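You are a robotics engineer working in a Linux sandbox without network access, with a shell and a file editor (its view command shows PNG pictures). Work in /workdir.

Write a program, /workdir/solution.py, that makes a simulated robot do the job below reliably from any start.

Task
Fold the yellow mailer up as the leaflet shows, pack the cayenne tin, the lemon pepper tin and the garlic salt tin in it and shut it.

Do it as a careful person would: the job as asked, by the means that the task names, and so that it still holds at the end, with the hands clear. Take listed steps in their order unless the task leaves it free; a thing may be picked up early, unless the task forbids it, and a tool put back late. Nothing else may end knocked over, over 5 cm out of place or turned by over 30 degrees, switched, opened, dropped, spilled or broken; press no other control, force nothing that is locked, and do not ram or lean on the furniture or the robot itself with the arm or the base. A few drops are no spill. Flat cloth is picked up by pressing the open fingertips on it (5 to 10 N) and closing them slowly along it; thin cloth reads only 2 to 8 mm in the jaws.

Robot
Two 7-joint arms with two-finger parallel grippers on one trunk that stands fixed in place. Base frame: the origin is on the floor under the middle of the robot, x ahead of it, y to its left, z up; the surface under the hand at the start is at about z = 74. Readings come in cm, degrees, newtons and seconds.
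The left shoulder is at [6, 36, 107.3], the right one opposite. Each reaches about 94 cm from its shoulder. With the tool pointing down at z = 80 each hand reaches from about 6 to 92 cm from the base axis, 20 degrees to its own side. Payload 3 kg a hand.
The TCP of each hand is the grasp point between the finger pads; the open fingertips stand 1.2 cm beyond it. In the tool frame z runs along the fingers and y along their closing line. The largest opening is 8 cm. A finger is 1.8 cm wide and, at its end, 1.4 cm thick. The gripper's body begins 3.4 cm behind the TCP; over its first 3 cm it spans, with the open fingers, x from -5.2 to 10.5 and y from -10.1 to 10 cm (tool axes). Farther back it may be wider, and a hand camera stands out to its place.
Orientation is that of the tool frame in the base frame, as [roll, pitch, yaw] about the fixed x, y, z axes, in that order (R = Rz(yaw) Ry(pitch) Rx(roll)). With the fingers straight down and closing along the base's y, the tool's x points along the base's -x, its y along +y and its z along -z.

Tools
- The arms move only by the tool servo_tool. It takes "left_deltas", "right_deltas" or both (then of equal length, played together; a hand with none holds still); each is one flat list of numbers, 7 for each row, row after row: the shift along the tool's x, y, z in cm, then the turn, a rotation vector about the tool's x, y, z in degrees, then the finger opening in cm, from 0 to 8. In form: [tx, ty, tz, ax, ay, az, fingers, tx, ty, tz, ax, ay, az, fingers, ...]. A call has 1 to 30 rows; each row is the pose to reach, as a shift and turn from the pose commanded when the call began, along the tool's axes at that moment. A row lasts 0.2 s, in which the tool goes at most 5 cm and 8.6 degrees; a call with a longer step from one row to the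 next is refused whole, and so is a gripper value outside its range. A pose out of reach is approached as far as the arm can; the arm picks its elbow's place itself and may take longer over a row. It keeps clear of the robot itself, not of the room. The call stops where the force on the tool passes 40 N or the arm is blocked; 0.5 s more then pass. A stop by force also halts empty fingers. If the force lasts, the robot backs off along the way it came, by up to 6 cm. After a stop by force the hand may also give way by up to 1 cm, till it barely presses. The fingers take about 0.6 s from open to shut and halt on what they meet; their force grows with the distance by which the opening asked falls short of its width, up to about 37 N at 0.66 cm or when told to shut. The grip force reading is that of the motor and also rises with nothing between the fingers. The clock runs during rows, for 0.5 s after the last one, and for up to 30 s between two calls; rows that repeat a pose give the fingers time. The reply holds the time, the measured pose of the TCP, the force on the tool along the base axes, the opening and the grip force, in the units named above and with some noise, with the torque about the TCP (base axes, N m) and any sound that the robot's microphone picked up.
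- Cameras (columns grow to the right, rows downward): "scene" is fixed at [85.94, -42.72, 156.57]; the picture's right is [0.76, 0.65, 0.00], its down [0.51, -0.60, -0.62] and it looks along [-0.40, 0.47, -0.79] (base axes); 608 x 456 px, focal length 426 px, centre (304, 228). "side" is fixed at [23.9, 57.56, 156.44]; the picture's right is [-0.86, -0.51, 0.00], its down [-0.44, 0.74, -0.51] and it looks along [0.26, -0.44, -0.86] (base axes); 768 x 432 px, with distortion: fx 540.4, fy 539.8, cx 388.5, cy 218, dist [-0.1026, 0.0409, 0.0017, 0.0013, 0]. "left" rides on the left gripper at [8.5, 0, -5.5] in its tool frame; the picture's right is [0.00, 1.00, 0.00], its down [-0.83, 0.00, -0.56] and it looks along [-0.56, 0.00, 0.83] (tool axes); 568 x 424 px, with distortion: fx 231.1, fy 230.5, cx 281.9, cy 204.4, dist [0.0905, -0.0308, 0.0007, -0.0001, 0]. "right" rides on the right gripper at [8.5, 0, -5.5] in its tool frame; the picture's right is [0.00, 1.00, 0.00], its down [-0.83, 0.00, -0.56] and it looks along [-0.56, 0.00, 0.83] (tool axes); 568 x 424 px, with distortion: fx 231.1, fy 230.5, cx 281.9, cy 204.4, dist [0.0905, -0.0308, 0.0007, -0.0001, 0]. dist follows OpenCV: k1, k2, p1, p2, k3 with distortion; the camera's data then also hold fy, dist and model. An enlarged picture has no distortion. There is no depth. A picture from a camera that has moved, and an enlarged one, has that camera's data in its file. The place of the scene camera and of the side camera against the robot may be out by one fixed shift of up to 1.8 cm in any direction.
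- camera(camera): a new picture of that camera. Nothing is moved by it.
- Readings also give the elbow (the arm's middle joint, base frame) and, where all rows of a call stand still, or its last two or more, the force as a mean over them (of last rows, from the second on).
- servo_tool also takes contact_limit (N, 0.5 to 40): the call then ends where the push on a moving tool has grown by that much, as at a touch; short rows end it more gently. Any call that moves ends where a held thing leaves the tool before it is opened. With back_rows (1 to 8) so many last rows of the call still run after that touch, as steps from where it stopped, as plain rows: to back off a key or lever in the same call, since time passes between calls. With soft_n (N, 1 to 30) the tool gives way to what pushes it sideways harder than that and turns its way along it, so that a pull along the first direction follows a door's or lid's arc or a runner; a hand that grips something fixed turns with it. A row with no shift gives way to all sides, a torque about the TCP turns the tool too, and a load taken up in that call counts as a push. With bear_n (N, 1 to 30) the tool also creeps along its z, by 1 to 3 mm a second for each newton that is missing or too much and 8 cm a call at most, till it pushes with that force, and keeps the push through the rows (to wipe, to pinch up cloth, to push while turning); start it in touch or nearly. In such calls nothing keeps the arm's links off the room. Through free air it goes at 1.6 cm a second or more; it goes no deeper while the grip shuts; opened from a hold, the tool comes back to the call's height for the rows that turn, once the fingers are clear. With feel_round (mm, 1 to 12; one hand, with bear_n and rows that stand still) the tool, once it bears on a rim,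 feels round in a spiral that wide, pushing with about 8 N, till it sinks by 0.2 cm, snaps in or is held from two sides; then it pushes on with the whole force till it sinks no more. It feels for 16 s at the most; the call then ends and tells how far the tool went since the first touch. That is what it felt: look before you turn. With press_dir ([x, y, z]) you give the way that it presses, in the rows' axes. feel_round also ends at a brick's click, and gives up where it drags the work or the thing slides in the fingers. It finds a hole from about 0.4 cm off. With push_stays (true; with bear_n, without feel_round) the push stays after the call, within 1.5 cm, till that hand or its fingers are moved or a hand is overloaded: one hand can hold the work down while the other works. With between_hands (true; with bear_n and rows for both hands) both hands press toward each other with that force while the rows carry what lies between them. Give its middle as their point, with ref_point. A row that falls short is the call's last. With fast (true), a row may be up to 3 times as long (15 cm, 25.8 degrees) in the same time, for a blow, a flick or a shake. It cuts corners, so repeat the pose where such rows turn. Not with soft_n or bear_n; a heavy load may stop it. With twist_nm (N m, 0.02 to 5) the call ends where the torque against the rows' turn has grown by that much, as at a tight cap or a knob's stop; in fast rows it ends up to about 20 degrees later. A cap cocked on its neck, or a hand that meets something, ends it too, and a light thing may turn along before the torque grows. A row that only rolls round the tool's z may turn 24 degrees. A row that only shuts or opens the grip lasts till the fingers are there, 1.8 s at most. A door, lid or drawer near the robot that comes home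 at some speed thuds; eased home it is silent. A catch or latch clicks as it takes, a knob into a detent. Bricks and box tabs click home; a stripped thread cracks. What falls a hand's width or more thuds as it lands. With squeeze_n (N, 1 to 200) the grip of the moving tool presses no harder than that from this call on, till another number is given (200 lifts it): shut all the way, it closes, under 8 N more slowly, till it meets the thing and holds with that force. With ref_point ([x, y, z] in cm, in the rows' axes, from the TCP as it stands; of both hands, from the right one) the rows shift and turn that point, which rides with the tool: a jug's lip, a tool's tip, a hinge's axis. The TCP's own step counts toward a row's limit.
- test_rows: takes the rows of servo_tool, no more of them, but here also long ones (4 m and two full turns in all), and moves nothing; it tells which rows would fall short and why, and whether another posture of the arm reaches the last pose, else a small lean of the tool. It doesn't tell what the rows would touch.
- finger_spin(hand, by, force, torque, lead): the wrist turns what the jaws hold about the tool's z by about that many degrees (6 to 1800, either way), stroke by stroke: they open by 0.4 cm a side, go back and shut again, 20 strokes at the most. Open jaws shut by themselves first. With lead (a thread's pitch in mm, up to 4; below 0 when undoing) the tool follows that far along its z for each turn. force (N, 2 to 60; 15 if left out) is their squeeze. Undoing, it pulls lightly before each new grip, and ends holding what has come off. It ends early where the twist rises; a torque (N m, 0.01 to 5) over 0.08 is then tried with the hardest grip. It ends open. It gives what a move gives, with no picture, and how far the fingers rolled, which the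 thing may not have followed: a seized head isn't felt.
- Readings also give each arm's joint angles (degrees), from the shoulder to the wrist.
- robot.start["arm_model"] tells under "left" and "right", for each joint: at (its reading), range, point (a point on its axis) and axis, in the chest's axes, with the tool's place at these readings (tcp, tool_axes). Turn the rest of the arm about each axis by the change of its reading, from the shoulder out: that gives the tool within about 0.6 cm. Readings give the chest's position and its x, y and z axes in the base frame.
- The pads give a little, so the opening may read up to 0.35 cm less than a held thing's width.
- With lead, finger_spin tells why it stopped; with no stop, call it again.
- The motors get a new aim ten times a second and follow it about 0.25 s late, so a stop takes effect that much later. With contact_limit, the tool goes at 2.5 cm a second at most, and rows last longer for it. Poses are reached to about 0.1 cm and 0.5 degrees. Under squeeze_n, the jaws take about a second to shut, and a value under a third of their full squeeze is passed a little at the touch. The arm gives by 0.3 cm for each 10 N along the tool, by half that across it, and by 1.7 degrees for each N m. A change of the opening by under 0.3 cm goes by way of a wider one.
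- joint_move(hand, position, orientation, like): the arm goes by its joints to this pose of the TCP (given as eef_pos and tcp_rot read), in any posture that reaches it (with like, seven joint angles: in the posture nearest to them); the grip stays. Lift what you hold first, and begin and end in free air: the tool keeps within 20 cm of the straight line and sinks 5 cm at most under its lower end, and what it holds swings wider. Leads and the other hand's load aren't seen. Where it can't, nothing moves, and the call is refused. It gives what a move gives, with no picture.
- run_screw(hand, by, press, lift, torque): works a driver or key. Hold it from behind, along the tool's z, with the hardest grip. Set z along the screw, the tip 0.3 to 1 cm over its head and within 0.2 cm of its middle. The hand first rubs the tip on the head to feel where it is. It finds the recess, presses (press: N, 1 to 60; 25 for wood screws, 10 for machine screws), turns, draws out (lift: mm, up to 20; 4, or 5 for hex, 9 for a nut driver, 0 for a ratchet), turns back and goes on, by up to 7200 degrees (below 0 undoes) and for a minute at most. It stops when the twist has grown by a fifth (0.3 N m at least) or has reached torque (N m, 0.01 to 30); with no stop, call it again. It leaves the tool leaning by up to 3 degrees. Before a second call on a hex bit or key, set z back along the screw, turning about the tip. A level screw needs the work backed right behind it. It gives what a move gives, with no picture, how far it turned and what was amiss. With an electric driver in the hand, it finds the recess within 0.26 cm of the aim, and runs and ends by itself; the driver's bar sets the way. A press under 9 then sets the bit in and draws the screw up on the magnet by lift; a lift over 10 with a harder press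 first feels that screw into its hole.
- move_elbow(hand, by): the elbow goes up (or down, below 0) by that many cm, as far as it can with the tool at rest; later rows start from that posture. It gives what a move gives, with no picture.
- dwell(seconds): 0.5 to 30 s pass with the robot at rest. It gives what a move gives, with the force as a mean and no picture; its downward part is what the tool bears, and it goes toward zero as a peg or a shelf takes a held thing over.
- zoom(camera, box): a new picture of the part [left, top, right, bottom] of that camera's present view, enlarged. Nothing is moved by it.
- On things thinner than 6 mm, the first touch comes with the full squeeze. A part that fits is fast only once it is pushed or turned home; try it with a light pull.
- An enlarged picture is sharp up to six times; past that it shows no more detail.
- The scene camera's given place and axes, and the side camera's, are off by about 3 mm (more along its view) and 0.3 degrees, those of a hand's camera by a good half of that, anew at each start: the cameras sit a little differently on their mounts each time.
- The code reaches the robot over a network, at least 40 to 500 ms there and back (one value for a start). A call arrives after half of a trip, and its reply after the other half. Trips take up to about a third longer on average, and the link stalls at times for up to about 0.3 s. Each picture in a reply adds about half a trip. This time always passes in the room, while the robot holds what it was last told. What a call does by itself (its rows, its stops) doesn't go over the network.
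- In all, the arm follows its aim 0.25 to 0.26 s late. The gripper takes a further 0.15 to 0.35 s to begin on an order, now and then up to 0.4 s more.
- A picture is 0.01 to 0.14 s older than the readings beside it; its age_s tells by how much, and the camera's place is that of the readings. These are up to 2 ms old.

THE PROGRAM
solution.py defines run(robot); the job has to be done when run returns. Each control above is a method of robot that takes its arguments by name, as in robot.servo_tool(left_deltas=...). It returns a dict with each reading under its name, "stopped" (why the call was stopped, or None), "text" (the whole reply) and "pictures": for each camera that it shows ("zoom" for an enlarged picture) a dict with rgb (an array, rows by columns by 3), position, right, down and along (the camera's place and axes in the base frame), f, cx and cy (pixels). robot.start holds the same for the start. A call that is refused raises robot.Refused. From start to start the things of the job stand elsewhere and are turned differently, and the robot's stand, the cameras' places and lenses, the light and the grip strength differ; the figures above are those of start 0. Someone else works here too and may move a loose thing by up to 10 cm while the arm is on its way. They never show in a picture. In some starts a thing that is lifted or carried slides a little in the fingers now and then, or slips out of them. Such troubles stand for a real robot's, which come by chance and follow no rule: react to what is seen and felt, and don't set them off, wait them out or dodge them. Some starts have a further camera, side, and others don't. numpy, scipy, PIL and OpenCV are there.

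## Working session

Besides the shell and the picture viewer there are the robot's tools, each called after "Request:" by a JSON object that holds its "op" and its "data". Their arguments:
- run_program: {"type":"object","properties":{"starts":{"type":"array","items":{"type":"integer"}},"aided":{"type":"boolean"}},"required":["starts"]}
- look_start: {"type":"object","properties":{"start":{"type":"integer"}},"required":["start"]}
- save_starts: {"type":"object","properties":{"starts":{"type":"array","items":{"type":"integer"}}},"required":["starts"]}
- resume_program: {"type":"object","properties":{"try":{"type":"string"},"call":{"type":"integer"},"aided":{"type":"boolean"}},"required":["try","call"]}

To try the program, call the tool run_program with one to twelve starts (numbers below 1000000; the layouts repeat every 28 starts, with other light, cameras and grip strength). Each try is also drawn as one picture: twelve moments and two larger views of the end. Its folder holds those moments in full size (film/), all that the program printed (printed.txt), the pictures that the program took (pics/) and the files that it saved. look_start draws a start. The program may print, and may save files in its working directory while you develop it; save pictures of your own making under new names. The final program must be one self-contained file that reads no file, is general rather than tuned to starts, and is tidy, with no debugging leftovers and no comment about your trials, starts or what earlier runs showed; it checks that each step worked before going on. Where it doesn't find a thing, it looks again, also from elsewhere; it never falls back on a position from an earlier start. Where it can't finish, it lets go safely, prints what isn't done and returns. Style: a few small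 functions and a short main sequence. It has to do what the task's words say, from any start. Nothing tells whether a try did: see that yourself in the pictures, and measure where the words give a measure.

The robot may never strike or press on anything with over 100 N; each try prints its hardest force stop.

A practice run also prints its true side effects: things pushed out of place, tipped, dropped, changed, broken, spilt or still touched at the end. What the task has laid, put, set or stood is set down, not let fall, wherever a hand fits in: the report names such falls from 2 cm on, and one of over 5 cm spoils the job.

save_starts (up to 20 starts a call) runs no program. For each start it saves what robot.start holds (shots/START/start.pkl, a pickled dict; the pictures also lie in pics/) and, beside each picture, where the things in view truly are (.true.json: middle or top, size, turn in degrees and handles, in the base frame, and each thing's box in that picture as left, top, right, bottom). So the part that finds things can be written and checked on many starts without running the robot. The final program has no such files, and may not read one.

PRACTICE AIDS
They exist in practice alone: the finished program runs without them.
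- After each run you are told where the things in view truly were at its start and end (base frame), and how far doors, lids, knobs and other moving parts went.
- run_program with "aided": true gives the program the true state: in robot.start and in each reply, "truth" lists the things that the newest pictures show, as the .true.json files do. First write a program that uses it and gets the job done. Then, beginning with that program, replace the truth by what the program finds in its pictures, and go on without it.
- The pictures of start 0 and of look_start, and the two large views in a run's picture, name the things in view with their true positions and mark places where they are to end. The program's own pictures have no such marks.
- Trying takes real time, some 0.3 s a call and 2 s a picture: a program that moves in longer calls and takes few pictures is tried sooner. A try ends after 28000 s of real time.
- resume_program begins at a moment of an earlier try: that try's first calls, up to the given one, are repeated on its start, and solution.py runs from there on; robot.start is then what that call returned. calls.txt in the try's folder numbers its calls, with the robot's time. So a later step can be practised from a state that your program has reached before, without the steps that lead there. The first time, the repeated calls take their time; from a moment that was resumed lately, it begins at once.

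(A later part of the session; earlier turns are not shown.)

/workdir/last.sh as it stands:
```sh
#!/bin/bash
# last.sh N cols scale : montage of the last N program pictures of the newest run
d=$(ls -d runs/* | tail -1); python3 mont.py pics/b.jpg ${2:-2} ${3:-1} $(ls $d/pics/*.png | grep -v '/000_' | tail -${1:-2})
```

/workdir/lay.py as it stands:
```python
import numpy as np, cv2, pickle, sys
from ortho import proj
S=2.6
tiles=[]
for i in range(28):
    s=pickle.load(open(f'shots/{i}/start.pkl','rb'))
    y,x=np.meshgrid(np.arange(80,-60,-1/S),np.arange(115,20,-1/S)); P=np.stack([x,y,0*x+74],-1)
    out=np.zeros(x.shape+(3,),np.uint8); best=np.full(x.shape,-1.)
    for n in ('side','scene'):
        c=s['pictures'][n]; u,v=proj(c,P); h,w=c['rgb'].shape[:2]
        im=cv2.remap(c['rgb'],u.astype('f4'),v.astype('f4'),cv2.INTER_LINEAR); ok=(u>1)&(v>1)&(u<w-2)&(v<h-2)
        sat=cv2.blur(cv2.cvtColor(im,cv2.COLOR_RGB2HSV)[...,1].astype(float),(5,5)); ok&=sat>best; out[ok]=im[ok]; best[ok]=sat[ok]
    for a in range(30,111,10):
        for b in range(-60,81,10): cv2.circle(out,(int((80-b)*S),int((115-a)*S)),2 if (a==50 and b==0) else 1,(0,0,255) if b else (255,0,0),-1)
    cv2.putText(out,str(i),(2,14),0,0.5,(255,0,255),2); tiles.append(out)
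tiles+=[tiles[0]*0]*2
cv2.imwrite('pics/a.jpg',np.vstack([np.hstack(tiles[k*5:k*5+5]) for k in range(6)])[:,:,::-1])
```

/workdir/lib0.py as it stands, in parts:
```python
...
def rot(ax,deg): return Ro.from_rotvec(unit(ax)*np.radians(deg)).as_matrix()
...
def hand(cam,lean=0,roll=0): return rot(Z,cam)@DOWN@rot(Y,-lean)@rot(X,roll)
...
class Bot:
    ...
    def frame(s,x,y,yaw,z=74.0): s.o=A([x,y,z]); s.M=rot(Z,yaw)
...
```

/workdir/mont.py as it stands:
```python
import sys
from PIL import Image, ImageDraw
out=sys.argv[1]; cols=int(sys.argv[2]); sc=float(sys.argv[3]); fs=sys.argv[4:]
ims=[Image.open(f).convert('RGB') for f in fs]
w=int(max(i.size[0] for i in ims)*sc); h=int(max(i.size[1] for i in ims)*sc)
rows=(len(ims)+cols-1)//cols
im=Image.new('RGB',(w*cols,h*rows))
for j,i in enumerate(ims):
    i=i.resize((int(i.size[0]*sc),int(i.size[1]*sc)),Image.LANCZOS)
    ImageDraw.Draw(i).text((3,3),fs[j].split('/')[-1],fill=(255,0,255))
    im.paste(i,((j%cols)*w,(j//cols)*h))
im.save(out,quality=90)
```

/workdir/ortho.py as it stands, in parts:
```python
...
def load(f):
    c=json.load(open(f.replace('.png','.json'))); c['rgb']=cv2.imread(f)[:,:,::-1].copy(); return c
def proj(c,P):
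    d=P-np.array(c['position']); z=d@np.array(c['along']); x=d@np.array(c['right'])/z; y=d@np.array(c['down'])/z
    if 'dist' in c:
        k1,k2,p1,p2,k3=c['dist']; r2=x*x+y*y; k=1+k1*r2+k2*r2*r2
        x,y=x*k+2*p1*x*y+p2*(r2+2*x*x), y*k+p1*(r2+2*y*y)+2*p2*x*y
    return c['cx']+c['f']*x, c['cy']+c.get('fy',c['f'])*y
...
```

View /workdir/start0/pics/000_scene.png

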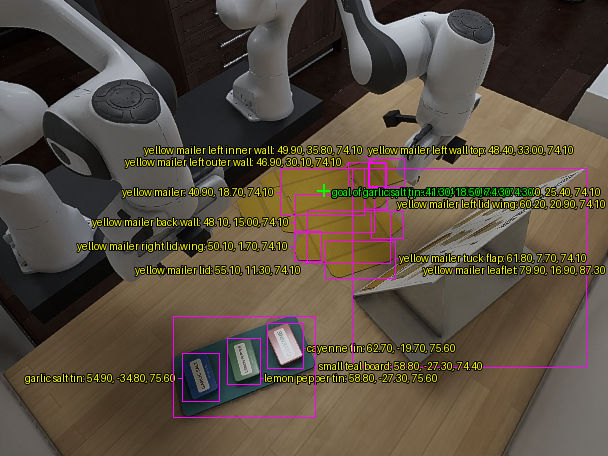

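```bash
cd /workdir; python3 lay.py; python3 -c "
import json,glob
for f in sorted(glob.glob('shots/0/pics/*.true.json'))[:4]:
    d=json.load(open(f)); print(f, len(d['things']))
d=json.load(open('shots/0/pics/000_side.true.json'))
print({k:v for k,v in d.items() if k!='things'})
for t in d['things']: print(t)
"
```

```text
shots/0/pics/000_left.true.json 16
shots/0/pics/000_right.true.json 16
shots/0/pics/000_scene.true.json 16
shots/0/pics/000_side.true.json 16
{'time_s': 0.0}
{'name': 'yellow mailer', 'centre': [40.9, 18.7, 74.1], 'size': [19.6, 10.3, 0.3], 'yaw': -118.0, 'tilt': 0, 'foot_top_z': [74.0, 74.3], 'box': [360, 208, 491, 309]}
{'name': 'cayenne tin', 'centre': [62.7, -19.7, 75.6], 'size': [7.8, 4.9, 1.6], 'yaw': 156.0, 'tilt': 0, 'foot_top_z': [74.8, 76.4], 'box': [405, 60, 444, 83]}
{'name': 'yellow mailer inside', 'top': [41.3, 18.5, 74.3], 'size': [15.2, 7.6], 'yaw': -118.0}
{'name': 'lemon pepper tin', 'centre': [58.8, -27.3, 75.6], 'size': [7.8, 4.9, 1.6], 'yaw': 151.0, 'tilt': 0, 'foot_top_z': [74.8, 76.4]}
{'name': 'garlic salt tin', 'centre': [54.9, -34.8, 75.6], 'size': [7.8, 4.9, 1.6], 'yaw': 157.0, 'tilt': 0, 'foot_top_z': [74.8, 76.4]}
{'name': 'yellow mailer leaflet', 'centre': [79.9, 16.9, 87.3], 'size': [42.0, 19.3, 26.5], 'yaw': -103.0, 'tilt': 0, 'foot_top_z': [74.0, 100.5], 'box': [76, 14, 366, 256]}
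{'name': 'yellow mailer left lid wing', 'centre': [60.2, 20.9, 74.1], 'handles': [[62.0, 22.2, 74.1]], 'moves': 'turns', 'axis': [0.89, -0.47, 0.0], 'pivot': [59.0, 19.0, 74.1], 'now': 0.0, 'shut_open': [90.0, 0.0], 'box': [305, 192, 348, 232]}
{'name': 'yellow mailer tuck flap', 'centre': [61.8, 7.7, 74.1], 'handles': [[63.4, 6.9, 74.1]], 'moves': 'turns', 'axis': [-0.47, -0.89, 0.0], 'pivot': [59.5, 9.0, 74.1], 'now': -0.0, 'shut_open': [90.0, 0.0], 'box': [316, 137, 401, 189]}
{'name': 'yellow mailer lid', 'centre': [55.1, 11.3, 74.1], 'moves': 'turns', 'axis': [-0.47, -0.89, 0.0], 'pivot': [50.7, 13.6, 74.1], 'now': -0.0, 'shut_open': [90.0, 0.0], 'box': [322, 151, 432, 230]}
{'name': 'yellow mailer left back ear', 'centre': [53.4, 25.4, 74.1], 'handles': [[53.9, 27.1, 74.1]], 'moves': 'turns', 'axis': [0.89, -0.47, 0.0], 'pivot': [52.6, 23.3, 74.1], 'now': 0.0, 'shut_open': [90.0, 0.0], 'box': [326, 234, 361, 270]}
{'name': 'small teal board', 'centre': [58.8, -27.3, 74.4], 'size': [12.0, 26.0, 0.8], 'yaw': 153.0, 'tilt': 0, 'foot_top_z': [74.0, 74.8], 'box': [393, 57, 491, 94]}
{'name': 'yellow mailer back wall', 'centre': [48.1, 15.0, 74.1], 'moves': 'turns', 'axis': [-0.47, -0.89, 0.0], 'pivot': [45.5, 16.3, 74.1], 'now': -0.0, 'shut_open': [90.0, 0.0], 'box': [344, 186, 454, 259]}
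{'name': 'yellow mailer left outer wall', 'centre': [46.9, 30.1, 74.1], 'moves': 'turns', 'axis': [0.89, -0.47, 0.0], 'pivot': [45.5, 27.4, 74.1], 'now': -0.0, 'shut_open': [90.0, 0.0], 'box': [329, 260, 392, 328]}
{'name': 'yellow mailer left wall top', 'centre': [48.4, 33.0, 74.1], 'moves': 'turns', 'axis': [0.89, -0.47, 0.0], 'pivot': [48.2, 32.7, 74.1], 'now': -0.0, 'shut_open': [90.0, 0.0], 'box': [327, 278, 359, 328]}
{'name': 'yellow mailer left inner wall', 'centre': [49.9, 35.8, 74.1], 'handles': [[50.9, 37.7, 74.1]], 'moves': 'turns', 'axis': [0.89, -0.47, 0.0], 'pivot': [48.5, 33.3, 74.1], 'now': -0.0, 'shut_open': [90.0, 0.0], 'box': [297, 279, 356, 344]}
{'name': 'yellow mailer right lid wing', 'centre': [50.1, 1.7, 74.1], 'handles': [[50.0, -0.6, 74.1]], 'moves': 'turns', 'axis': [-0.89, 0.47, 0.0], 'pivot': [50.9, 3.6, 74.1], 'now': 0.0, 'shut_open': [90.0, 0.0], 'box': [406, 149, 441, 187]}
```

View /workdir/pics/a.jpg

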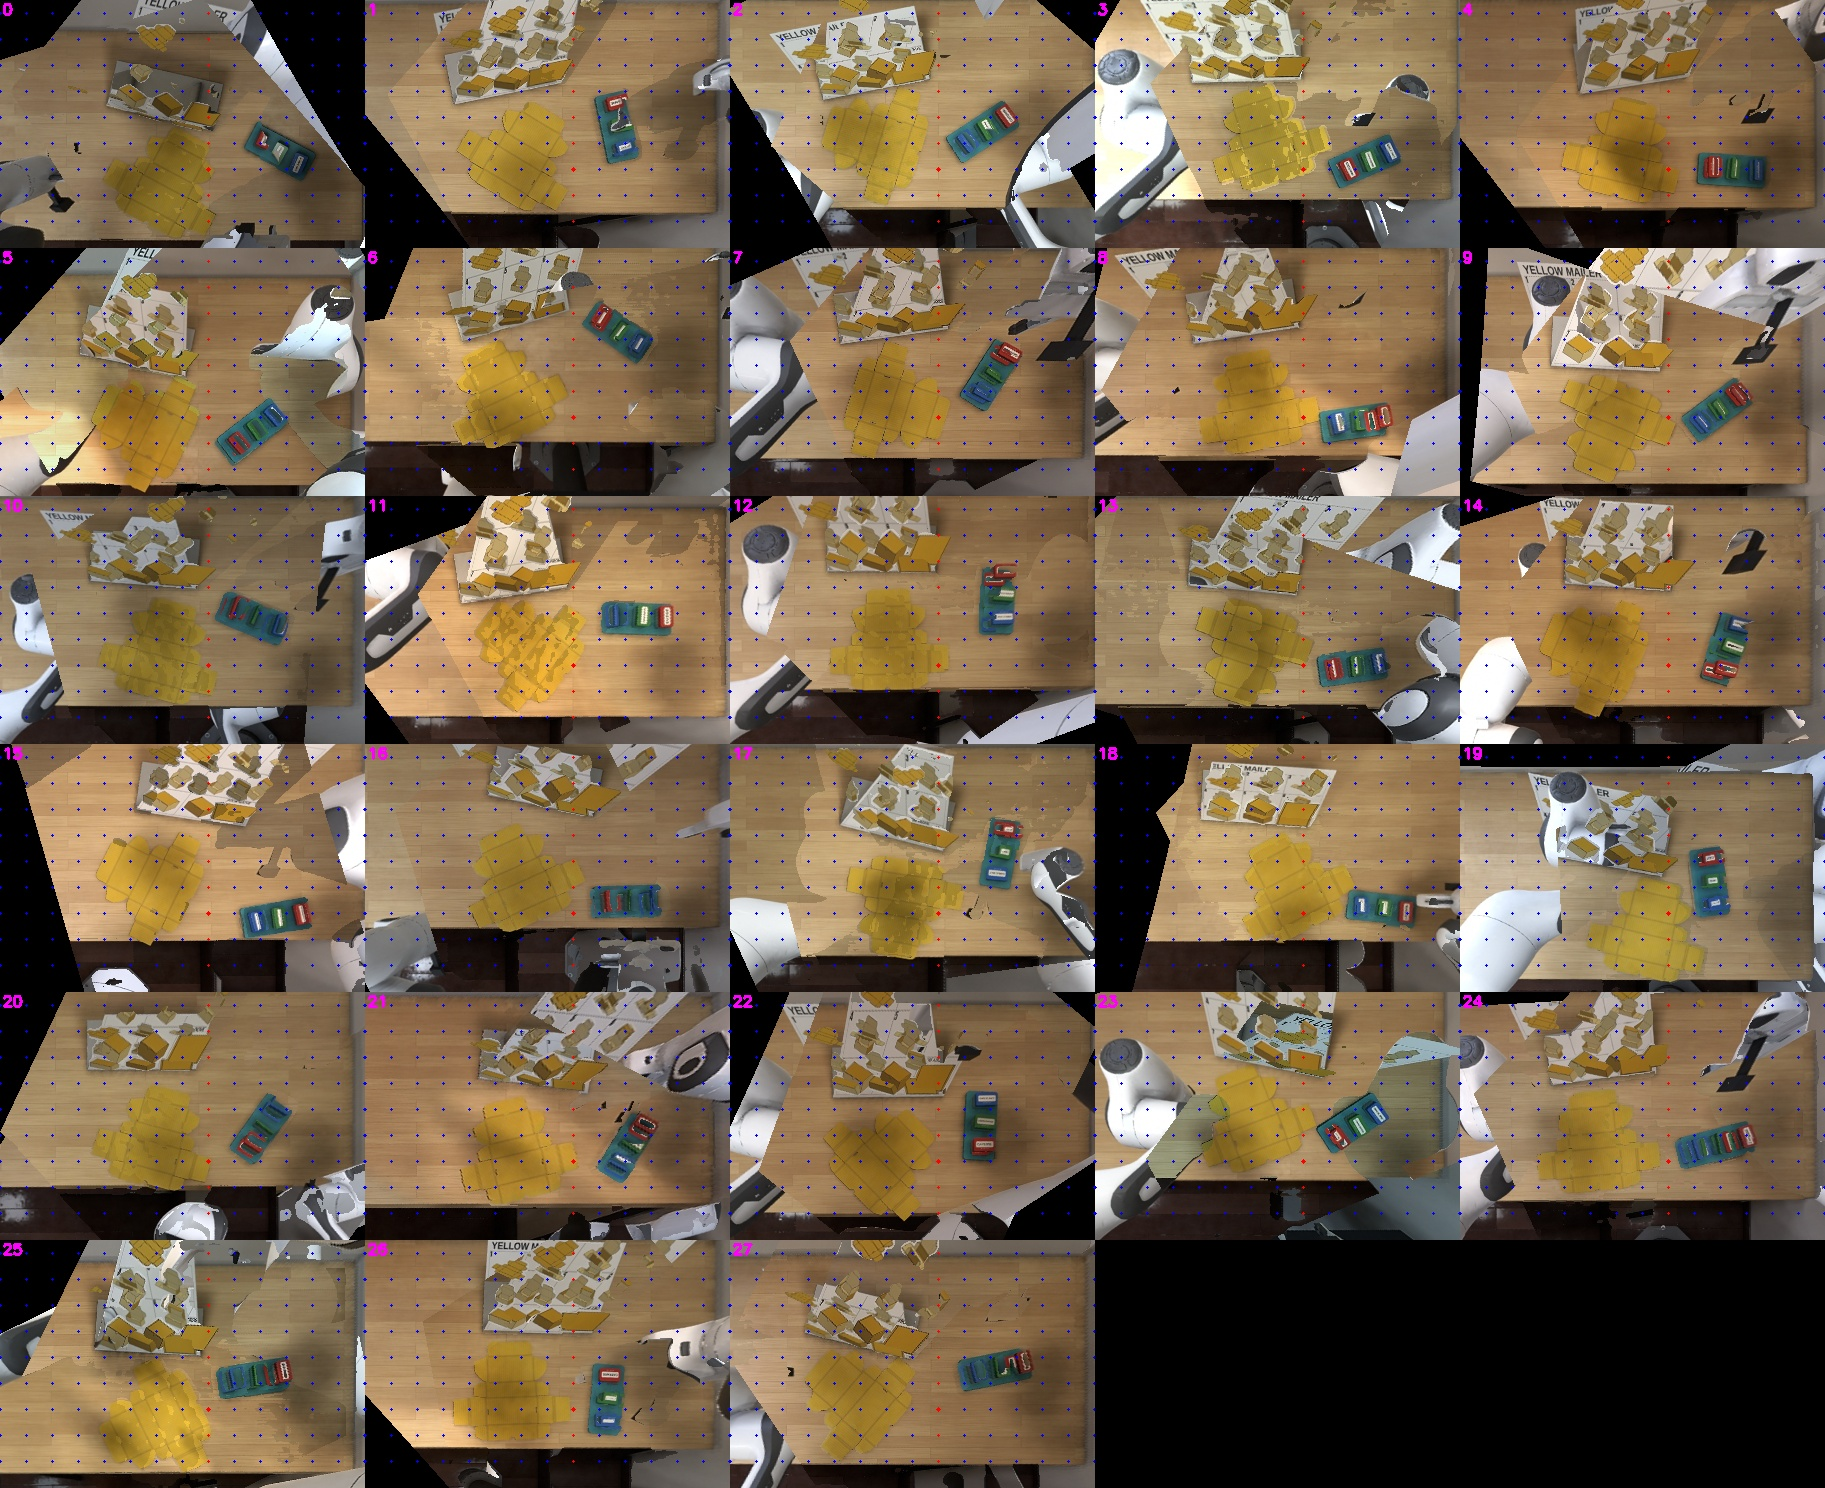

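Request:
{"op": "run_program", "data": {"starts": [25], "aided": true}}

```text
start 25: the program ran to its end; ended at 15 s after 9 calls; force stops 0; side effects: fry mailer is still touched; picture: runs/027_start25/film.png
truly, at the start (base frame, cm): yellow mailer middle [46.4, 14.6, 74.1], turned 26.0 degrees; cayenne tin middle [61.2, -24.5, 75.6], turned 12.0 degrees; yellow mailer inside top [46.2, 15.0, 74.3], turned 26.0 degrees; lemon pepper tin middle [59.9, -16.1, 75.6], turned 7.0 degrees; garlic salt tin middle [58.6, -7.7, 75.6], turned 13.0 degrees; yellow mailer right back ear middle [53.5, 26.9, 74.1], turned to 0.0 degrees (shut 90.0, open 0.0); yellow mailer leaflet middle [79.1, 22.8, 87.3], turned -93.0 degrees; yellow mailer right inner wall middle [63.7, 23.1, 74.1], turned to -0.0 degrees (shut 90.0, open 0.0); yellow mailer right wall top middle [60.8, 21.7, 74.1], turned to -0.0 degrees (shut 90.0, open 0.0); yellow mailer right outer wall middle [57.9, 20.2, 74.1], turned to -0.0 degrees (shut 90.0, open 0.0); small teal board middle [59.9, -16.1, 74.4], turned 9.0 degrees; yellow mailer right lid wing middle [49.1, 33.8, 74.1], turned to 0.0 degrees (shut 90.0, open 0.0); yellow mailer right front ear middle [60.4, 12.6, 74.1], turned to -0.0 degrees (shut 90.0, open 0.0); yellow mailer back wall middle [42.8, 21.9, 74.1], turned to -0.0 degrees (shut 90.0, open 0.0); yellow mailer lid middle [39.4, 29.1, 74.1], turned to -0.0 degrees (shut 90.0, open 0.0); yellow mailer tuck flap middle [36.0, 35.9, 74.1], turned to -0.0 degrees (shut 90.0, open 0.0)
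truly, at the end (base frame, cm): yellow mailer middle [46.2, 15.0, 74.1], turned 26.0 degrees; cayenne tin middle [61.2, -24.5, 75.6], turned 12.0 degrees; yellow mailer inside top [46.0, 15.3, 74.3], turned 26.0 degrees; lemon pepper tin middle [59.9, -16.1, 75.6], turned 7.0 degrees; garlic salt tin middle [58.6, -7.7, 75.6], turned 13.0 degrees; yellow mailer front wall middle [49.7, 7.7, 74.2], turned to 0.0 degrees (shut 90.0, open 0.0); yellow mailer back wall middle [42.6, 22.3, 74.1], turned to 0.0 degrees (shut 90.0, open 0.0); yellow mailer left front ear middle [39.1, 2.7, 74.2], turned to 0.0 degrees (shut 90.0, open 0.0); yellow mailer right front ear middle [60.2, 13.0, 74.2], turned to 0.0 degrees (shut 90.0, open 0.0); yellow mailer right outer wall middle [57.7, 20.6, 74.1], turned to 0.0 degrees (shut 90.0, open 0.0); yellow mailer left outer wall middle [34.7, 9.4, 74.1], turned to 0.0 degrees (shut 90.0, open 0.0); yellow mailer right back ear middle [53.3, 27.3, 74.1], turned to 0.0 degrees (shut 90.0, open 0.0); yellow mailer left back ear middle [32.2, 17.0, 74.1], turned to 0.0 degrees (shut 90.0, open 0.0); yellow mailer lid middle [39.2, 29.4, 74.2], turned to -0.0 degrees (shut 90.0, open 0.0); yellow mailer right wall top middle [60.7, 22.0, 74.2], turned to -0.0 degrees (shut 90.0, open 0.0); yellow mailer left wall top middle [31.7, 7.9, 74.2], turned to -0.0 degrees (shut 90.0, open 0.0)
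truly, parts that move: yellow mailer right back ear turns from 90 (shut) to 0 (open) degrees: 0 at the start, 0 to 0 on the way, 0 at the end; yellow mailer right inner wall turns from 90 (shut) to 0 (open) degrees: -0 at the start, -0 to -0 on the way, -0 at the end; yellow mailer right wall top turns from 90 (shut) to 0 (open) degrees: -0 at the start, -0 to -0 on the way, -0 at the end; yellow mailer right outer wall turns from 90 (shut) to 0 (open) degrees: -0 at the start, -0 to -0 on the way, 0 at the end; yellow mailer right lid wing turns from 90 (shut) to 0 (open) degrees: 0 at the start, 0 to 0 on the way, 0 at the end; yellow mailer right front ear turns from 90 (shut) to 0 (open) degrees: -0 at the start, -0 to -0 on the way, 0 at the end; yellow mailer back wall turns from 90 (shut) to 0 (open) degrees: -0 at the start, -0 to -0 on the way, 0 at the end; yellow mailer lid turns from 90 (shut) to 0 (open) degrees: -0 at the start, -0 to -0 on the way, -0 at the end
[1] above L[ 0.02  6.02 11.96] R[ -0.09 -13.04  11.94] M=46.4,14.6,25.9
   [3] pic side  
[4] hover R[ -0.03 -12.54   0.12] 
[5] align R[  0.02 -11.52   0.17] M=46.2,15.0,26.1
[6] press L[0.01 1.5  0.58] d[ 0.01 -0.    0.68] F[ 0.2  2.3 19.7] R[  0.06 -11.97   0.06] 
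[7] push R[  0.04 -11.96   0.05] F[ 0.6 -0.1  2.2] q[ 24  42  16 111 -23  30 -59] right hand out of reach, approached as far as the arm can: row 6 (row 6: the arm would meet the other arm; short by 0.3 cm and 0.0 degrees) 
HALT
   [8] pic side  
   [9] pic scene
```

```bash
cd /workdir; ./last.sh 2 2 1; cat runs/027_start25/calls.txt | cut -c1-300; ls runs/027_start25 runs/027_start25/pics; python3 -c "
import pickle
s=pickle.load(open('shots/25/start.pkl','rb'))
print(s.keys())
import pprint; pprint.pprint(s['arm_model'],width=200,compact=True)
"
```

```text
1 3.9 s servo_tool
2 5.4 s servo_tool
3 5.7 s zoom
4 7.5 s servo_tool
5 9.7 s servo_tool
6 11.9 s servo_tool
7 13.9 s servo_tool
8 14.2 s zoom
9 14.7 s zoom
runs/027_start25:
calls.txt
film
film.png
pics
printed.txt
solution.py

runs/027_start25/pics:
000_left.json
000_left.png
000_right.json
000_right.png
000_scene.json
000_scene.png
000_side.json
000_side.png
004_zoom.json
004_zoom.png
010_zoom.json
010_zoom.png
011_zoom.json
011_zoom.png
dict_keys(['stopped', 'text', 'time', 'left_eef_pos', 'left_tcp_rot', 'left_force', 'left_moment', 'left_grip_width', 'left_finger_force', 'left_joint angles', 'left_elbow', 'right_eef_pos', 'right_tcp_rot', 'right_force', 'right_moment', 'right_grip_width', 'right_finger_force', 'right_joint angles', 'right_elbow', 'chest position', 'chest axes', 'pictures', 'arm_model'])
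{'left': {'at': [5.53, 4.52, 0.98, 125.55, -0.1, 49.93, 6.59],
          'axis': [[0.0, 0.0, -1.0], [0.0963, 0.9954, 0.0], [-0.0784, 0.0076, -0.9969], [0.1133, 0.9936, -0.0013], [-0.7603, 0.0875, 0.6436], [0.1144, 0.9934, 0.0], [0.0, 0.0, 1.0]],
          'point': [[6.0, 36.0, 0.0], [6.0, 36.0, 0.0], [8.48, 35.76, 31.5], [16.65, 34.83, 30.85], [51.12, 30.87, 12.45], [51.12, 30.87, 12.45], [59.86, 29.87, 1.75]],
          'range': [[-164.0, 164.0], [-99.0, 99.0], [-164.0, 164.0], [6.0, 174.0], [-164.0, 164.0], [-33.0, 179.0], [-209.0, 119.0]],
          'slides': [False, False, False, False, False, False, False],
          'tcp': [59.86, 29.87, -8.25],
          'tool_axes': [[-1.0, -0.0003, 0.0], [-0.0003, 1.0, 0.0], [0.0, 0.0, -1.0]]},
 'right': {'at': [12.07, 3.65, 5.24, 122.8, -0.42, 53.57, 17.52],
           'axis': [[0.0, 0.0, 1.0], [-0.209, 0.9779, 0.0], [0.0622, 0.0133, 0.998], [-0.2973, 0.9548, 0.0058], [0.7672, 0.2425, -0.5938], [-0.3014, 0.9535, 0.0], [0.0, 0.0, -1.0]],
           'point': [[6.0, -36.0, 0.0], [6.0, -36.0, 0.0], [7.97, -35.58, 31.54], [15.83, -33.13, 31.01], [49.98, -22.4, 14.85], [49.98, -22.4, 14.85], [58.37, -19.74, 4.15]],
           'range': [[-164.0, 164.0], [-99.0, 99.0], [-164.0, 164.0], [6.0, 174.0], [-164.0, 164.0], [-33.0, 179.0], [-209.0, 119.0]],
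           'slides': [False, False, False, False, False, False, False],
           'tcp': [58.37, -19.75, -5.85],
           'tool_axes': [[-1.0, -0.0004, 0.0], [-0.0004, 1.0, 0.0], [0.0, 0.0, -1.0]]}}
```

View /workdir/pics/b.jpg

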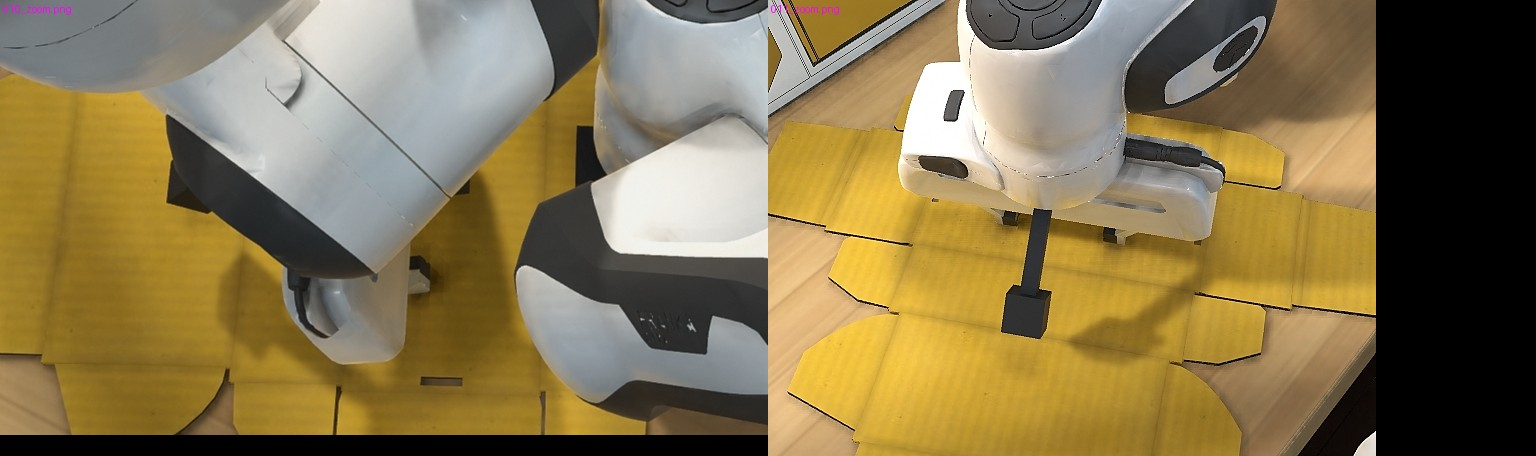

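```bash
cd /workdir; cat > fk.py <<'E'
import numpy as np, pickle
from scipy.spatial.transform import Rotation as Ro
AM=pickle.load(open('/workdir/shots/25/start.pkl','rb'))['arm_model']
def fk(h,q,am=AM):
    m=am[h]; R=np.eye(3); t=np.array([0,0,107.3]); P=[];Ax=[]
    for p,a,q0,qq in zip(m['point'],m['axis'],m['at'],q):
        p=np.array(p);a=np.array(a)/np.linalg.norm(a); P.append(R@p+t); Ax.append(R@a)
        r=Ro.from_rotvec(a*np.radians(qq-q0)).as_matrix(); t=t+R@(p-r@p); R=R@r
    return np.array(P),np.array(Ax),R@m['tcp']+t,R@np.array(m['tool_axes']).T
E
python3 - <<'E'
import pickle,cv2,numpy as np
from fk import *
from ortho import proj
T=[]
for i in (0,3,12,25):
    s=pickle.load(open(f'shots/{i}/start.pkl','rb')); c=s['pictures']['scene']; im=c['rgb'][:,:,::-1].copy()
    for h in ('left','right'):
        P,Ax,t,R=fk(h,s[h+'_joint angles']); print(h,t.round(1),s[h+'_eef_pos'])
        pt=lambda p: tuple(int(x) for x in proj(c,np.array(p)))
        for a,b in zip(P,list(P[1:])+[t]): cv2.line(im,pt(a),pt(b),(0,255,0),1)
        cv2.line(im,pt(P[5]),pt(P[5]+13*Ax[5]),(0,0,255),2); cv2.line(im,pt(P[5]),pt(P[5]-13*Ax[5]),(255,0,0),2)
    T.append(im)
cv2.imwrite('pics/b.jpg',np.vstack([np.hstack(T[:2]),np.hstack(T[2:])]))
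E
```

```text
left [65.8 19.6 98.1] [65.76, 19.56, 98.09]
right [ 47.5 -25.9 100.8] [47.47, -25.81, 100.79]
left [ 62.   19.8 104.2] [62.04, 19.85, 104.14]
right [ 58.3 -30.  102.5] [58.33, -29.89, 102.5]
left [ 58.4  18.7 107.3] [58.39, 18.68, 107.32]
right [ 60.2 -30.3 101.5] [60.21, -30.35, 101.48]
left [59.9 29.9 99.1] [59.84, 29.88, 99.04]
right [ 58.4 -19.8 101.5] [58.37, -19.72, 101.46]
```

View /workdir/pics/b.jpg

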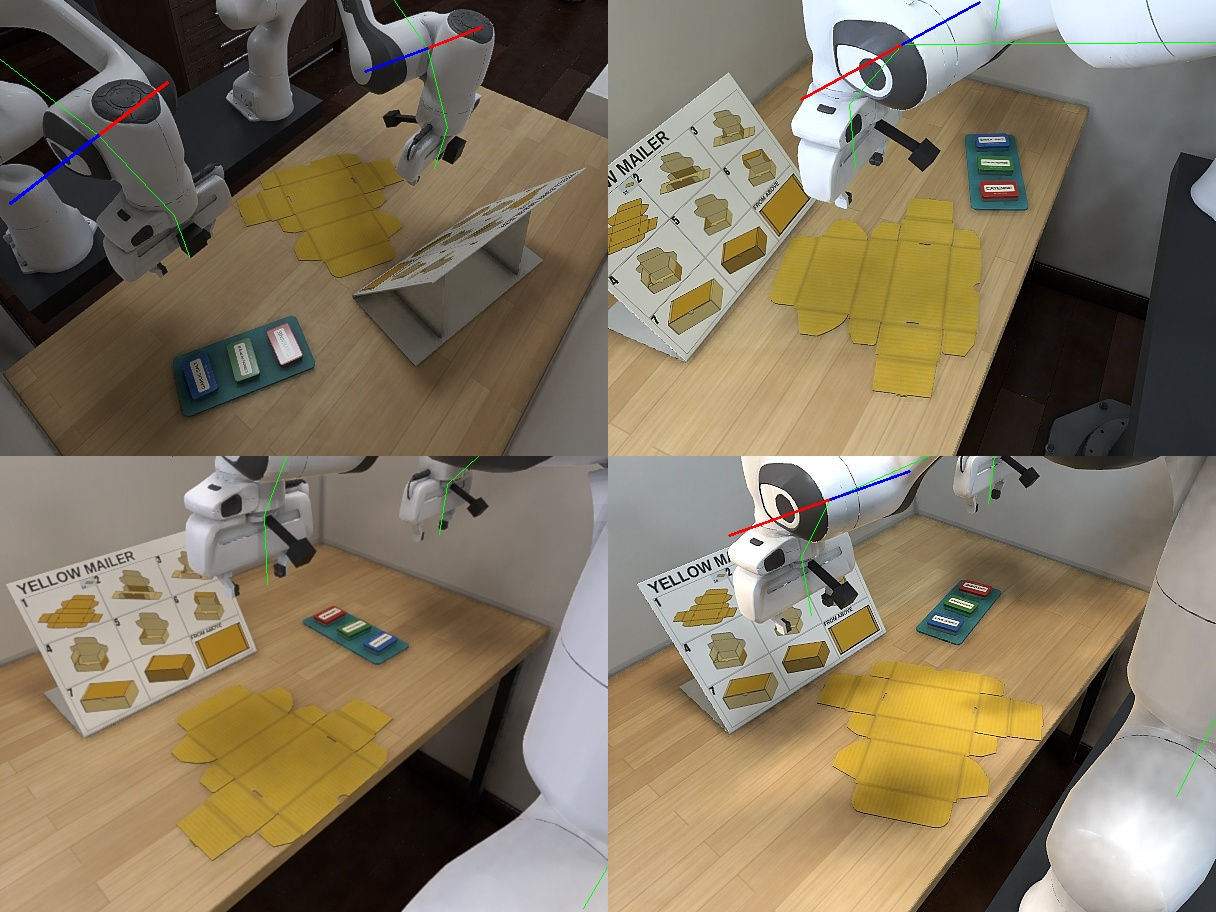

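```bash
cd /workdir; cat >> fk.py <<'E'
A=np.array
Q0={'left':A([5.,10,2,115,0,52,6]),'right':A([15.,5,5,120,0,53,17])}
def ik(h,tip,R,q=None,n=60):
    q=(Q0[h] if q is None else q).astype(float).copy(); rg=A(AM[h]['range'])
    tgt=A(tip)-1.2*R[:,2]
    for i in range(n):
        P,Ax,t,Rc=fk(h,q); e=np.r_[tgt-t,20*Ro.from_matrix(R@Rc.T).as_rotvec()]
        if np.abs(e).max()<0.01: break
        J=np.vstack([np.cross(Ax,t-P).T,20*Ax.T]); d=J.T@np.linalg.solve(J@J.T+4*np.eye(6),e)
        d*=min(1,0.25/np.abs(d).max()); q+=np.degrees(d); q[:6]=np.clip(q[:6],rg[:6,0],rg[:6,1])
    q[6]=(q[6]+225)%360-225
    return q,np.abs(e).max()
def spheres(h,q):
    P,Ax,t,R=fk(h,q); W=P[5]; y=Ax[5]; f=Ax[4]*np.sign(Ax[4]@(W-P[3])); x,yy,z=R.T; tip=t+1.2*z
    caps=[(P[3]-5*Ax[3],P[3]+5*Ax[3],6.5),(W-36*f,W-23*f,6),(W-22*f+4*y,W-5*f+8.5*y,4),(W,W+8.5*y,5.2),(W,tip-21.9*z,5),(tip-26*z,tip-14*z,4.8),
      (tip-14*z,tip-14*z+6*yy,3.2),(tip-7.6*z-7.5*yy,tip-7.6*z+7.5*yy,3),(tip-7.3*z+9*x,tip-12*z+4*x,1.9),(tip-1.2*z,tip-5*z,1.2),(tip-8*z-3.6*x,tip-8*z-3*x,1.6)]
    return A([[*(a+(b-a)*s),r] for a,b,r in caps for s in np.linspace(0,1,6)])
def gap(ql,qr):
    a,b=spheres('left',ql),spheres('right',qr)
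    d=np.linalg.norm(a[:,None,:3]-b[None,:,:3],axis=2)-a[:,None,3]-b[None,:,3]; i=np.unravel_index(d.argmin(),d.shape); return round(d.min(),1),i[0]//6,i[1]//6
def check(frame,L,Rr):
    from lib0 import rot,Z
    M=rot(Z,frame[2]); o=A([frame[0],frame[1],74.])
    (ql,el),(qr,er)=ik('left',o+M@A(L[0],float),M@L[1]),ik('right',o+M@A(Rr[0],float),M@Rr[1])
    return gap(ql,qr),round(el,1),round(er,1),ql.round().astype(int),qr.round().astype(int)
E
python3 - <<'E'
from fk import *
from lib0 import *
print(check((46.2,15,26),((0,1.5,.6),hand(90,20)),((0,-12,0),hand(-90))))
print(check((43.6,19.5,-26),((0,1.5,.6),hand(90,20)),((0,-12,0),hand(-90))))
print(check((43.6,19.5,-26),((0,5.5,.3),hand(90)),((0,-12,0),hand(-90))))
print(check((43.6,19.5,-26),((0,1,.3),hand(90)),((0,-6.7,3),hand(-90,18))))
for fr in ((46.2,15,26),(43.6,19.5,-26),(50,20,0),(50,20,-90)):
  print(fr)
  for L,R in ((((6,2,.6),hand(90,20)),((-3,-12,0),hand(-90))),(((0,2,.6),hand(-90,-45)),((0,-12,0),hand(-90))),(((-6,2,.6),hand(180,20)),((4,-12,0),hand(-90)))): print('  ',check(fr,L,R))
E
```

```text
((np.float64(6.2), np.int64(10), np.int64(10)), np.float64(0.0), np.float64(0.0), array([-16,  34,  39, 152,  24, -14, -72]), array([ 23,  42,  17, 111, -24,  30, -59]))
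((np.float64(6.2), np.int64(10), np.int64(10)), np.float64(0.0), np.float64(0.0), array([ -10,   25,   26,  147,   32,   17, -132]), array([ 38,  36,  14, 123, -21,  23,   5]))
((np.float64(7.1), np.int64(10), np.int64(10)), np.float64(0.0), np.float64(0.0), array([  5,  23,   7, 149, -20,   8, -85]), array([ 38,  36,  14, 123, -21,  23,   5]))
((np.float64(0.8), np.int64(5), np.int64(10)), np.float64(0.0), np.float64(0.0), array([ 11,  23,   7, 150, -20,   8, -78]), array([ 43,  35,   9, 125, -18,   2,   3]))
(46.2, 15, 26)
   ((np.float64(8.5), np.int64(7), np.int64(10)), np.float64(0.0), np.float64(0.0), array([-18,  34,  35, 145,  21,  -7, -75]), array([ 24,  39,  17, 118, -24,  27, -58]))
   ((np.float64(6.2), np.int64(8), np.int64(5)), np.float64(0.0), np.float64(0.0), array([  2,  26,  16, 144, 126,  33,   6]), array([ 23,  42,  17, 111, -24,  30, -59]))
   ((np.float64(1.3), np.int64(3), np.int64(3)), np.float64(0.0), np.float64(0.0), array([  53,   24,  -23,  146,  -84,    8, -218]), array([ 23,  47,  18, 102, -23,  35, -61]))
(43.6, 19.5, -26)
   ((np.float64(7.1), np.int64(3), np.int64(4)), np.float64(0.0), np.float64(0.0), array([ -10,   30,   26,  137,   19,   21, -121]), array([ 41,  35,  14, 124, -22,  23,   8]))
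   ((np.float64(6.2), np.int64(8), np.int64(5)), np.float64(0.0), np.float64(0.0), array([ -2,  29,   8, 136,  55,  48,  20]), array([ 38,  36,  14, 123, -21,  23,   5]))
   ((np.float64(2.5), np.int64(7), np.int64(7)), np.float64(0.9), np.float64(0.0), array([  6,  28,  12, 168,   4, -33, -14]), array([ 35,  36,  13, 122, -19,  24,   0]))
(50, 20, 0)
   ((np.float64(8.5), np.int64(7), np.int64(10)), np.float64(0.0), np.float64(0.0), array([ -17,   35,   28,  133,   19,   14, -101]), array([ 31,  41,  15, 113, -21,  29, -29]))
   ((np.float64(6.2), np.int64(8), np.int64(5)), np.float64(0.0), np.float64(0.0), array([ -5,  30,  11, 135,  77,  40,  23]), array([ 29,  44,  15, 108, -21,  31, -32]))
   ((np.float64(2.3), np.int64(7), np.int64(7)), np.float64(0.0), np.float64(0.0), array([ 50,  30, -25, 160,  -5, -25,  35]), array([ 27,  47,  16, 101, -20,  35, -35]))
(50, 20, -90)
   ((np.float64(5.0), np.int64(3), np.int64(4)), np.float64(0.0), np.float64(0.0), array([  -2,   38,   24,  118,  -11,   46, -150]), array([ 51,  49,  12,  95, -15,  37,  71]))
   ((np.float64(6.2), np.int64(8), np.int64(5)), np.float64(0.0), np.float64(0.0), array([ 9, 47,  6, 99,  6, 78, 12]), array([ 49,  46,  12, 102, -15,  33,  70]))
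   ((np.float64(2.3), np.int64(7), np.int64(7)), np.float64(0.0), np.float64(0.0), array([ -21,   30,   29,  140,   28,   13, -113]), array([ 47,  42,  11, 111, -15,  29,  69]))
```

```bash
cd /workdir; grep -l "other arm" runs/*/printed.txt; grep -h "other arm" runs/*/printed.txt | cut -c1-260; python3 - <<'E'
from fk import *
from lib0 import *
def segs(h,q):
    P,Ax,t,R=fk(h,q); W=P[5]; y=Ax[5]; z=R[:,2]
    return dict(fore=(P[3],W),bul=(W,W+8.5*y),l6=(W,t-20.7*z),l7=(t-25*z,t-10*z),hand=(t-10*z,t))
def sd(a,b):
    s=np.linspace(0,1,20)[:,None]; p=a[0]+(a[1]-a[0])*s; q=b[0]+(b[1]-b[0])*s
    return np.linalg.norm(p[:,None]-q[None],axis=2).min()
C=[((46.2,15,26),((0,1.5,.6),hand(90,20)),((0,-12,0),hand(-90))),((43.6,19.5,-26),((0,1.5,.6),hand(90,20)),((0,-12,0),hand(-90))),((43.6,19.5,-26),((0,5.5,.3),hand(90)),((0,-12,0),hand(-90))),((43.6,19.5,-26),((0,1,.3),hand(90)),((0,-6.7,3),hand(-90,18)))]
S=[]
for c in C:
    r=check(*c); S.append((segs('left',r[3]),segs('right',r[4])))
for a in S[0][0]:
    for b in S[0][0]: print(a,b,[round(sd(l[a],r[b]),1) for l,r in S]) if min(sd(l[a],r[b]) for l,r in S)<22 else 0
E
```

```text
runs/024_start5/printed.txt
runs/026_start5/printed.txt
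runs/027_start25/printed.txt
[13] poke R[ 2.98 -4.52  4.31] right hand out of reach, approached as far as the arm can: row 2 (row 2: the arm would meet the other arm; short by 0.7 cm and 0.0 degrees) right joints allow a turn about the tool's z of: [20.0, -30.0] M43.7,19.7,-26.1
[14] poke R[ 2.98 -4.52  4.33] right hand out of reach, approached as far as the arm can: row 1 (row 1: the arm would meet the other arm; short by 0.7 cm and 0.0 degrees) right joints allow a turn about the tool's z of: [20.0, -30.0] M43.7,19.7,-26.1
[15] poke R[ 2.98 -4.52  4.32] right hand out of reach, approached as far as the arm can: row 1 (row 1: the arm would meet the other arm; short by 0.7 cm and 0.0 degrees) right joints allow a turn about the tool's z of: [20.0, -30.0] M43.7,19.7,-26.1
[17] back R[ 2.98 -4.52  4.32] right hand out of reach, approached as far as the arm can: row 1 (row 1: the arm would meet the other arm; short by 0.7 cm and 0.0 degrees) right joints allow a turn about the tool's z of: [20.0, -30.0] M43.7,19.7,-26.1
[18] push back 80 R[ 3.02 -4.5   4.47] right hand out of reach, approached as far as the arm can: row 1 (row 1: the arm would meet the other arm; short by 0.8 cm and 0.0 degrees) right joints allow a turn about the tool's z of: [20.0, -10.0] M43.7,19.7,-26.1
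[19]    released R[ 3.02 -4.52  4.45] right hand out of reach, approached as far as the arm can: row 1 (row 1: the arm would meet the other arm; short by 0.7 cm and 0.0 degrees) right joints allow a turn about the tool's z of: [20.0, -10.0] M43.7,19.7,-26.1
[20] push back 70 R[ 3.01 -4.51  4.45] right hand out of reach, approached as far as the arm can: row 1 (row 1: the arm would meet the other arm; short by 0.9 cm and 0.0 degrees) right joints allow a turn about the tool's z of: [20.0, -10.0] M43.7,19.7,-26.1
[21]    released R[ 3.01 -4.51  4.46] right hand out of reach, approached as far as the arm can: row 1 (row 1: the arm would meet the other arm; short by 0.7 cm and 0.0 degrees) right joints allow a turn about the tool's z of: [20.0, -10.0] M43.7,19.7,-26.1
[22] push back 60 R[ 3.01 -4.51  4.45] right hand out of reach, approached as far as the arm can: row 1 (row 1: the arm would meet the other arm; short by 0.9 cm and 0.0 degrees) right joints allow a turn about the tool's z of: [20.0, -10.0] M43.7,19.7,-26.1
[23]    released R[ 3.01 -4.51  4.45] right hand out of reach, approached as far as the arm can: row 1 (row 1: the arm would meet the other arm; short by 0.7 cm and 0.0 degrees) right joints allow a turn about the tool's z of: [20.0, -10.0] M43.7,19.7,-26.1
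[24] push back 45 R[ 3.01 -4.51  4.45] right hand out of reach, approached as far as the arm can: row 1 (row 1: the arm would meet the other arm; short by 0.9 cm and 0.0 degrees) right joints allow a turn about the tool's z of: [20.0, -10.0] M43.7,19.7,-26.1
[25]    released R[ 3.01 -4.51  4.45] right hand out of reach, approached as far as the arm can: row 1 (row 1: the arm would meet the other arm; short by 0.7 cm and 0.0 degrees) right joints allow a turn about the tool's z of: [20.0, -10.0] M43.7,19.7,-26.1
[7] push R[ -0.01 -12.08   0.03] F[0.4 1.5 4.1] q[ 38  36  14 123 -21  23   5] right hand out of reach, approached as far as the arm can: row 5 (row 5: the arm would meet the other arm; short by 0.3 cm and 0.0 degrees) 
[7] push R[  0.04 -11.96   0.05] F[ 0.6 -0.1  2.2] q[ 24  42  16 111 -23  30 -59] right hand out of reach, approached as far as the arm can: row 6 (row 6: the arm would meet the other arm; short by 0.3 cm and 0.0 degrees) 
fore bul [np.float64(22.0), np.float64(24.9), np.float64(27.5), np.float64(24.7)]
fore l6 [np.float64(26.0), np.float64(17.0), np.float64(20.0), np.float64(18.1)]
fore l7 [np.float64(25.9), np.float64(17.0), np.float64(20.0), np.float64(16.6)]
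fore hand [np.float64(27.4), np.float64(20.7), np.float64(22.8), np.float64(16.9)]
bul bul [np.float64(22.0), np.float64(24.9), np.float64(27.5), np.float64(24.7)]
bul l6 [np.float64(26.0), np.float64(17.0), np.float64(20.0), np.float64(18.1)]
bul l7 [np.float64(25.9), np.float64(17.0), np.float64(20.0), np.float64(16.6)]
bul hand [np.float64(27.4), np.float64(20.7), np.float64(22.8), np.float64(16.9)]
l6 bul [np.float64(21.7), np.float64(24.9), np.float64(26.1), np.float64(22.6)]
l6 l6 [np.float64(22.0), np.float64(17.0), np.float64(17.3), np.float64(14.4)]
l6 l7 [np.float64(21.9), np.float64(17.0), np.float64(17.3), np.float64(12.7)]
l6 hand [np.float64(23.9), np.float64(20.7), np.float64(20.6), np.float64(13.3)]
l7 bul [np.float64(21.8), np.float64(28.5), np.float64(26.0), np.float64(22.6)]
l7 l6 [np.float64(21.1), np.float64(20.3), np.float64(17.3), np.float64(14.3)]
l7 l7 [np.float64(18.4), np.float64(17.5), np.float64(17.3), np.float64(10.8)]
l7 hand [np.float64(18.4), np.float64(17.5), np.float64(17.3), np.float64(9.3)]
hand l6 [np.float64(21.6), np.float64(20.7), np.float64(20.1), np.float64(19.2)]
hand l7 [np.float64(17.6), np.float64(16.6), np.float64(17.3), np.float64(11.1)]
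hand hand [np.float64(15.1), np.float64(14.1), np.float64(17.3), np.float64(7.5)]
```

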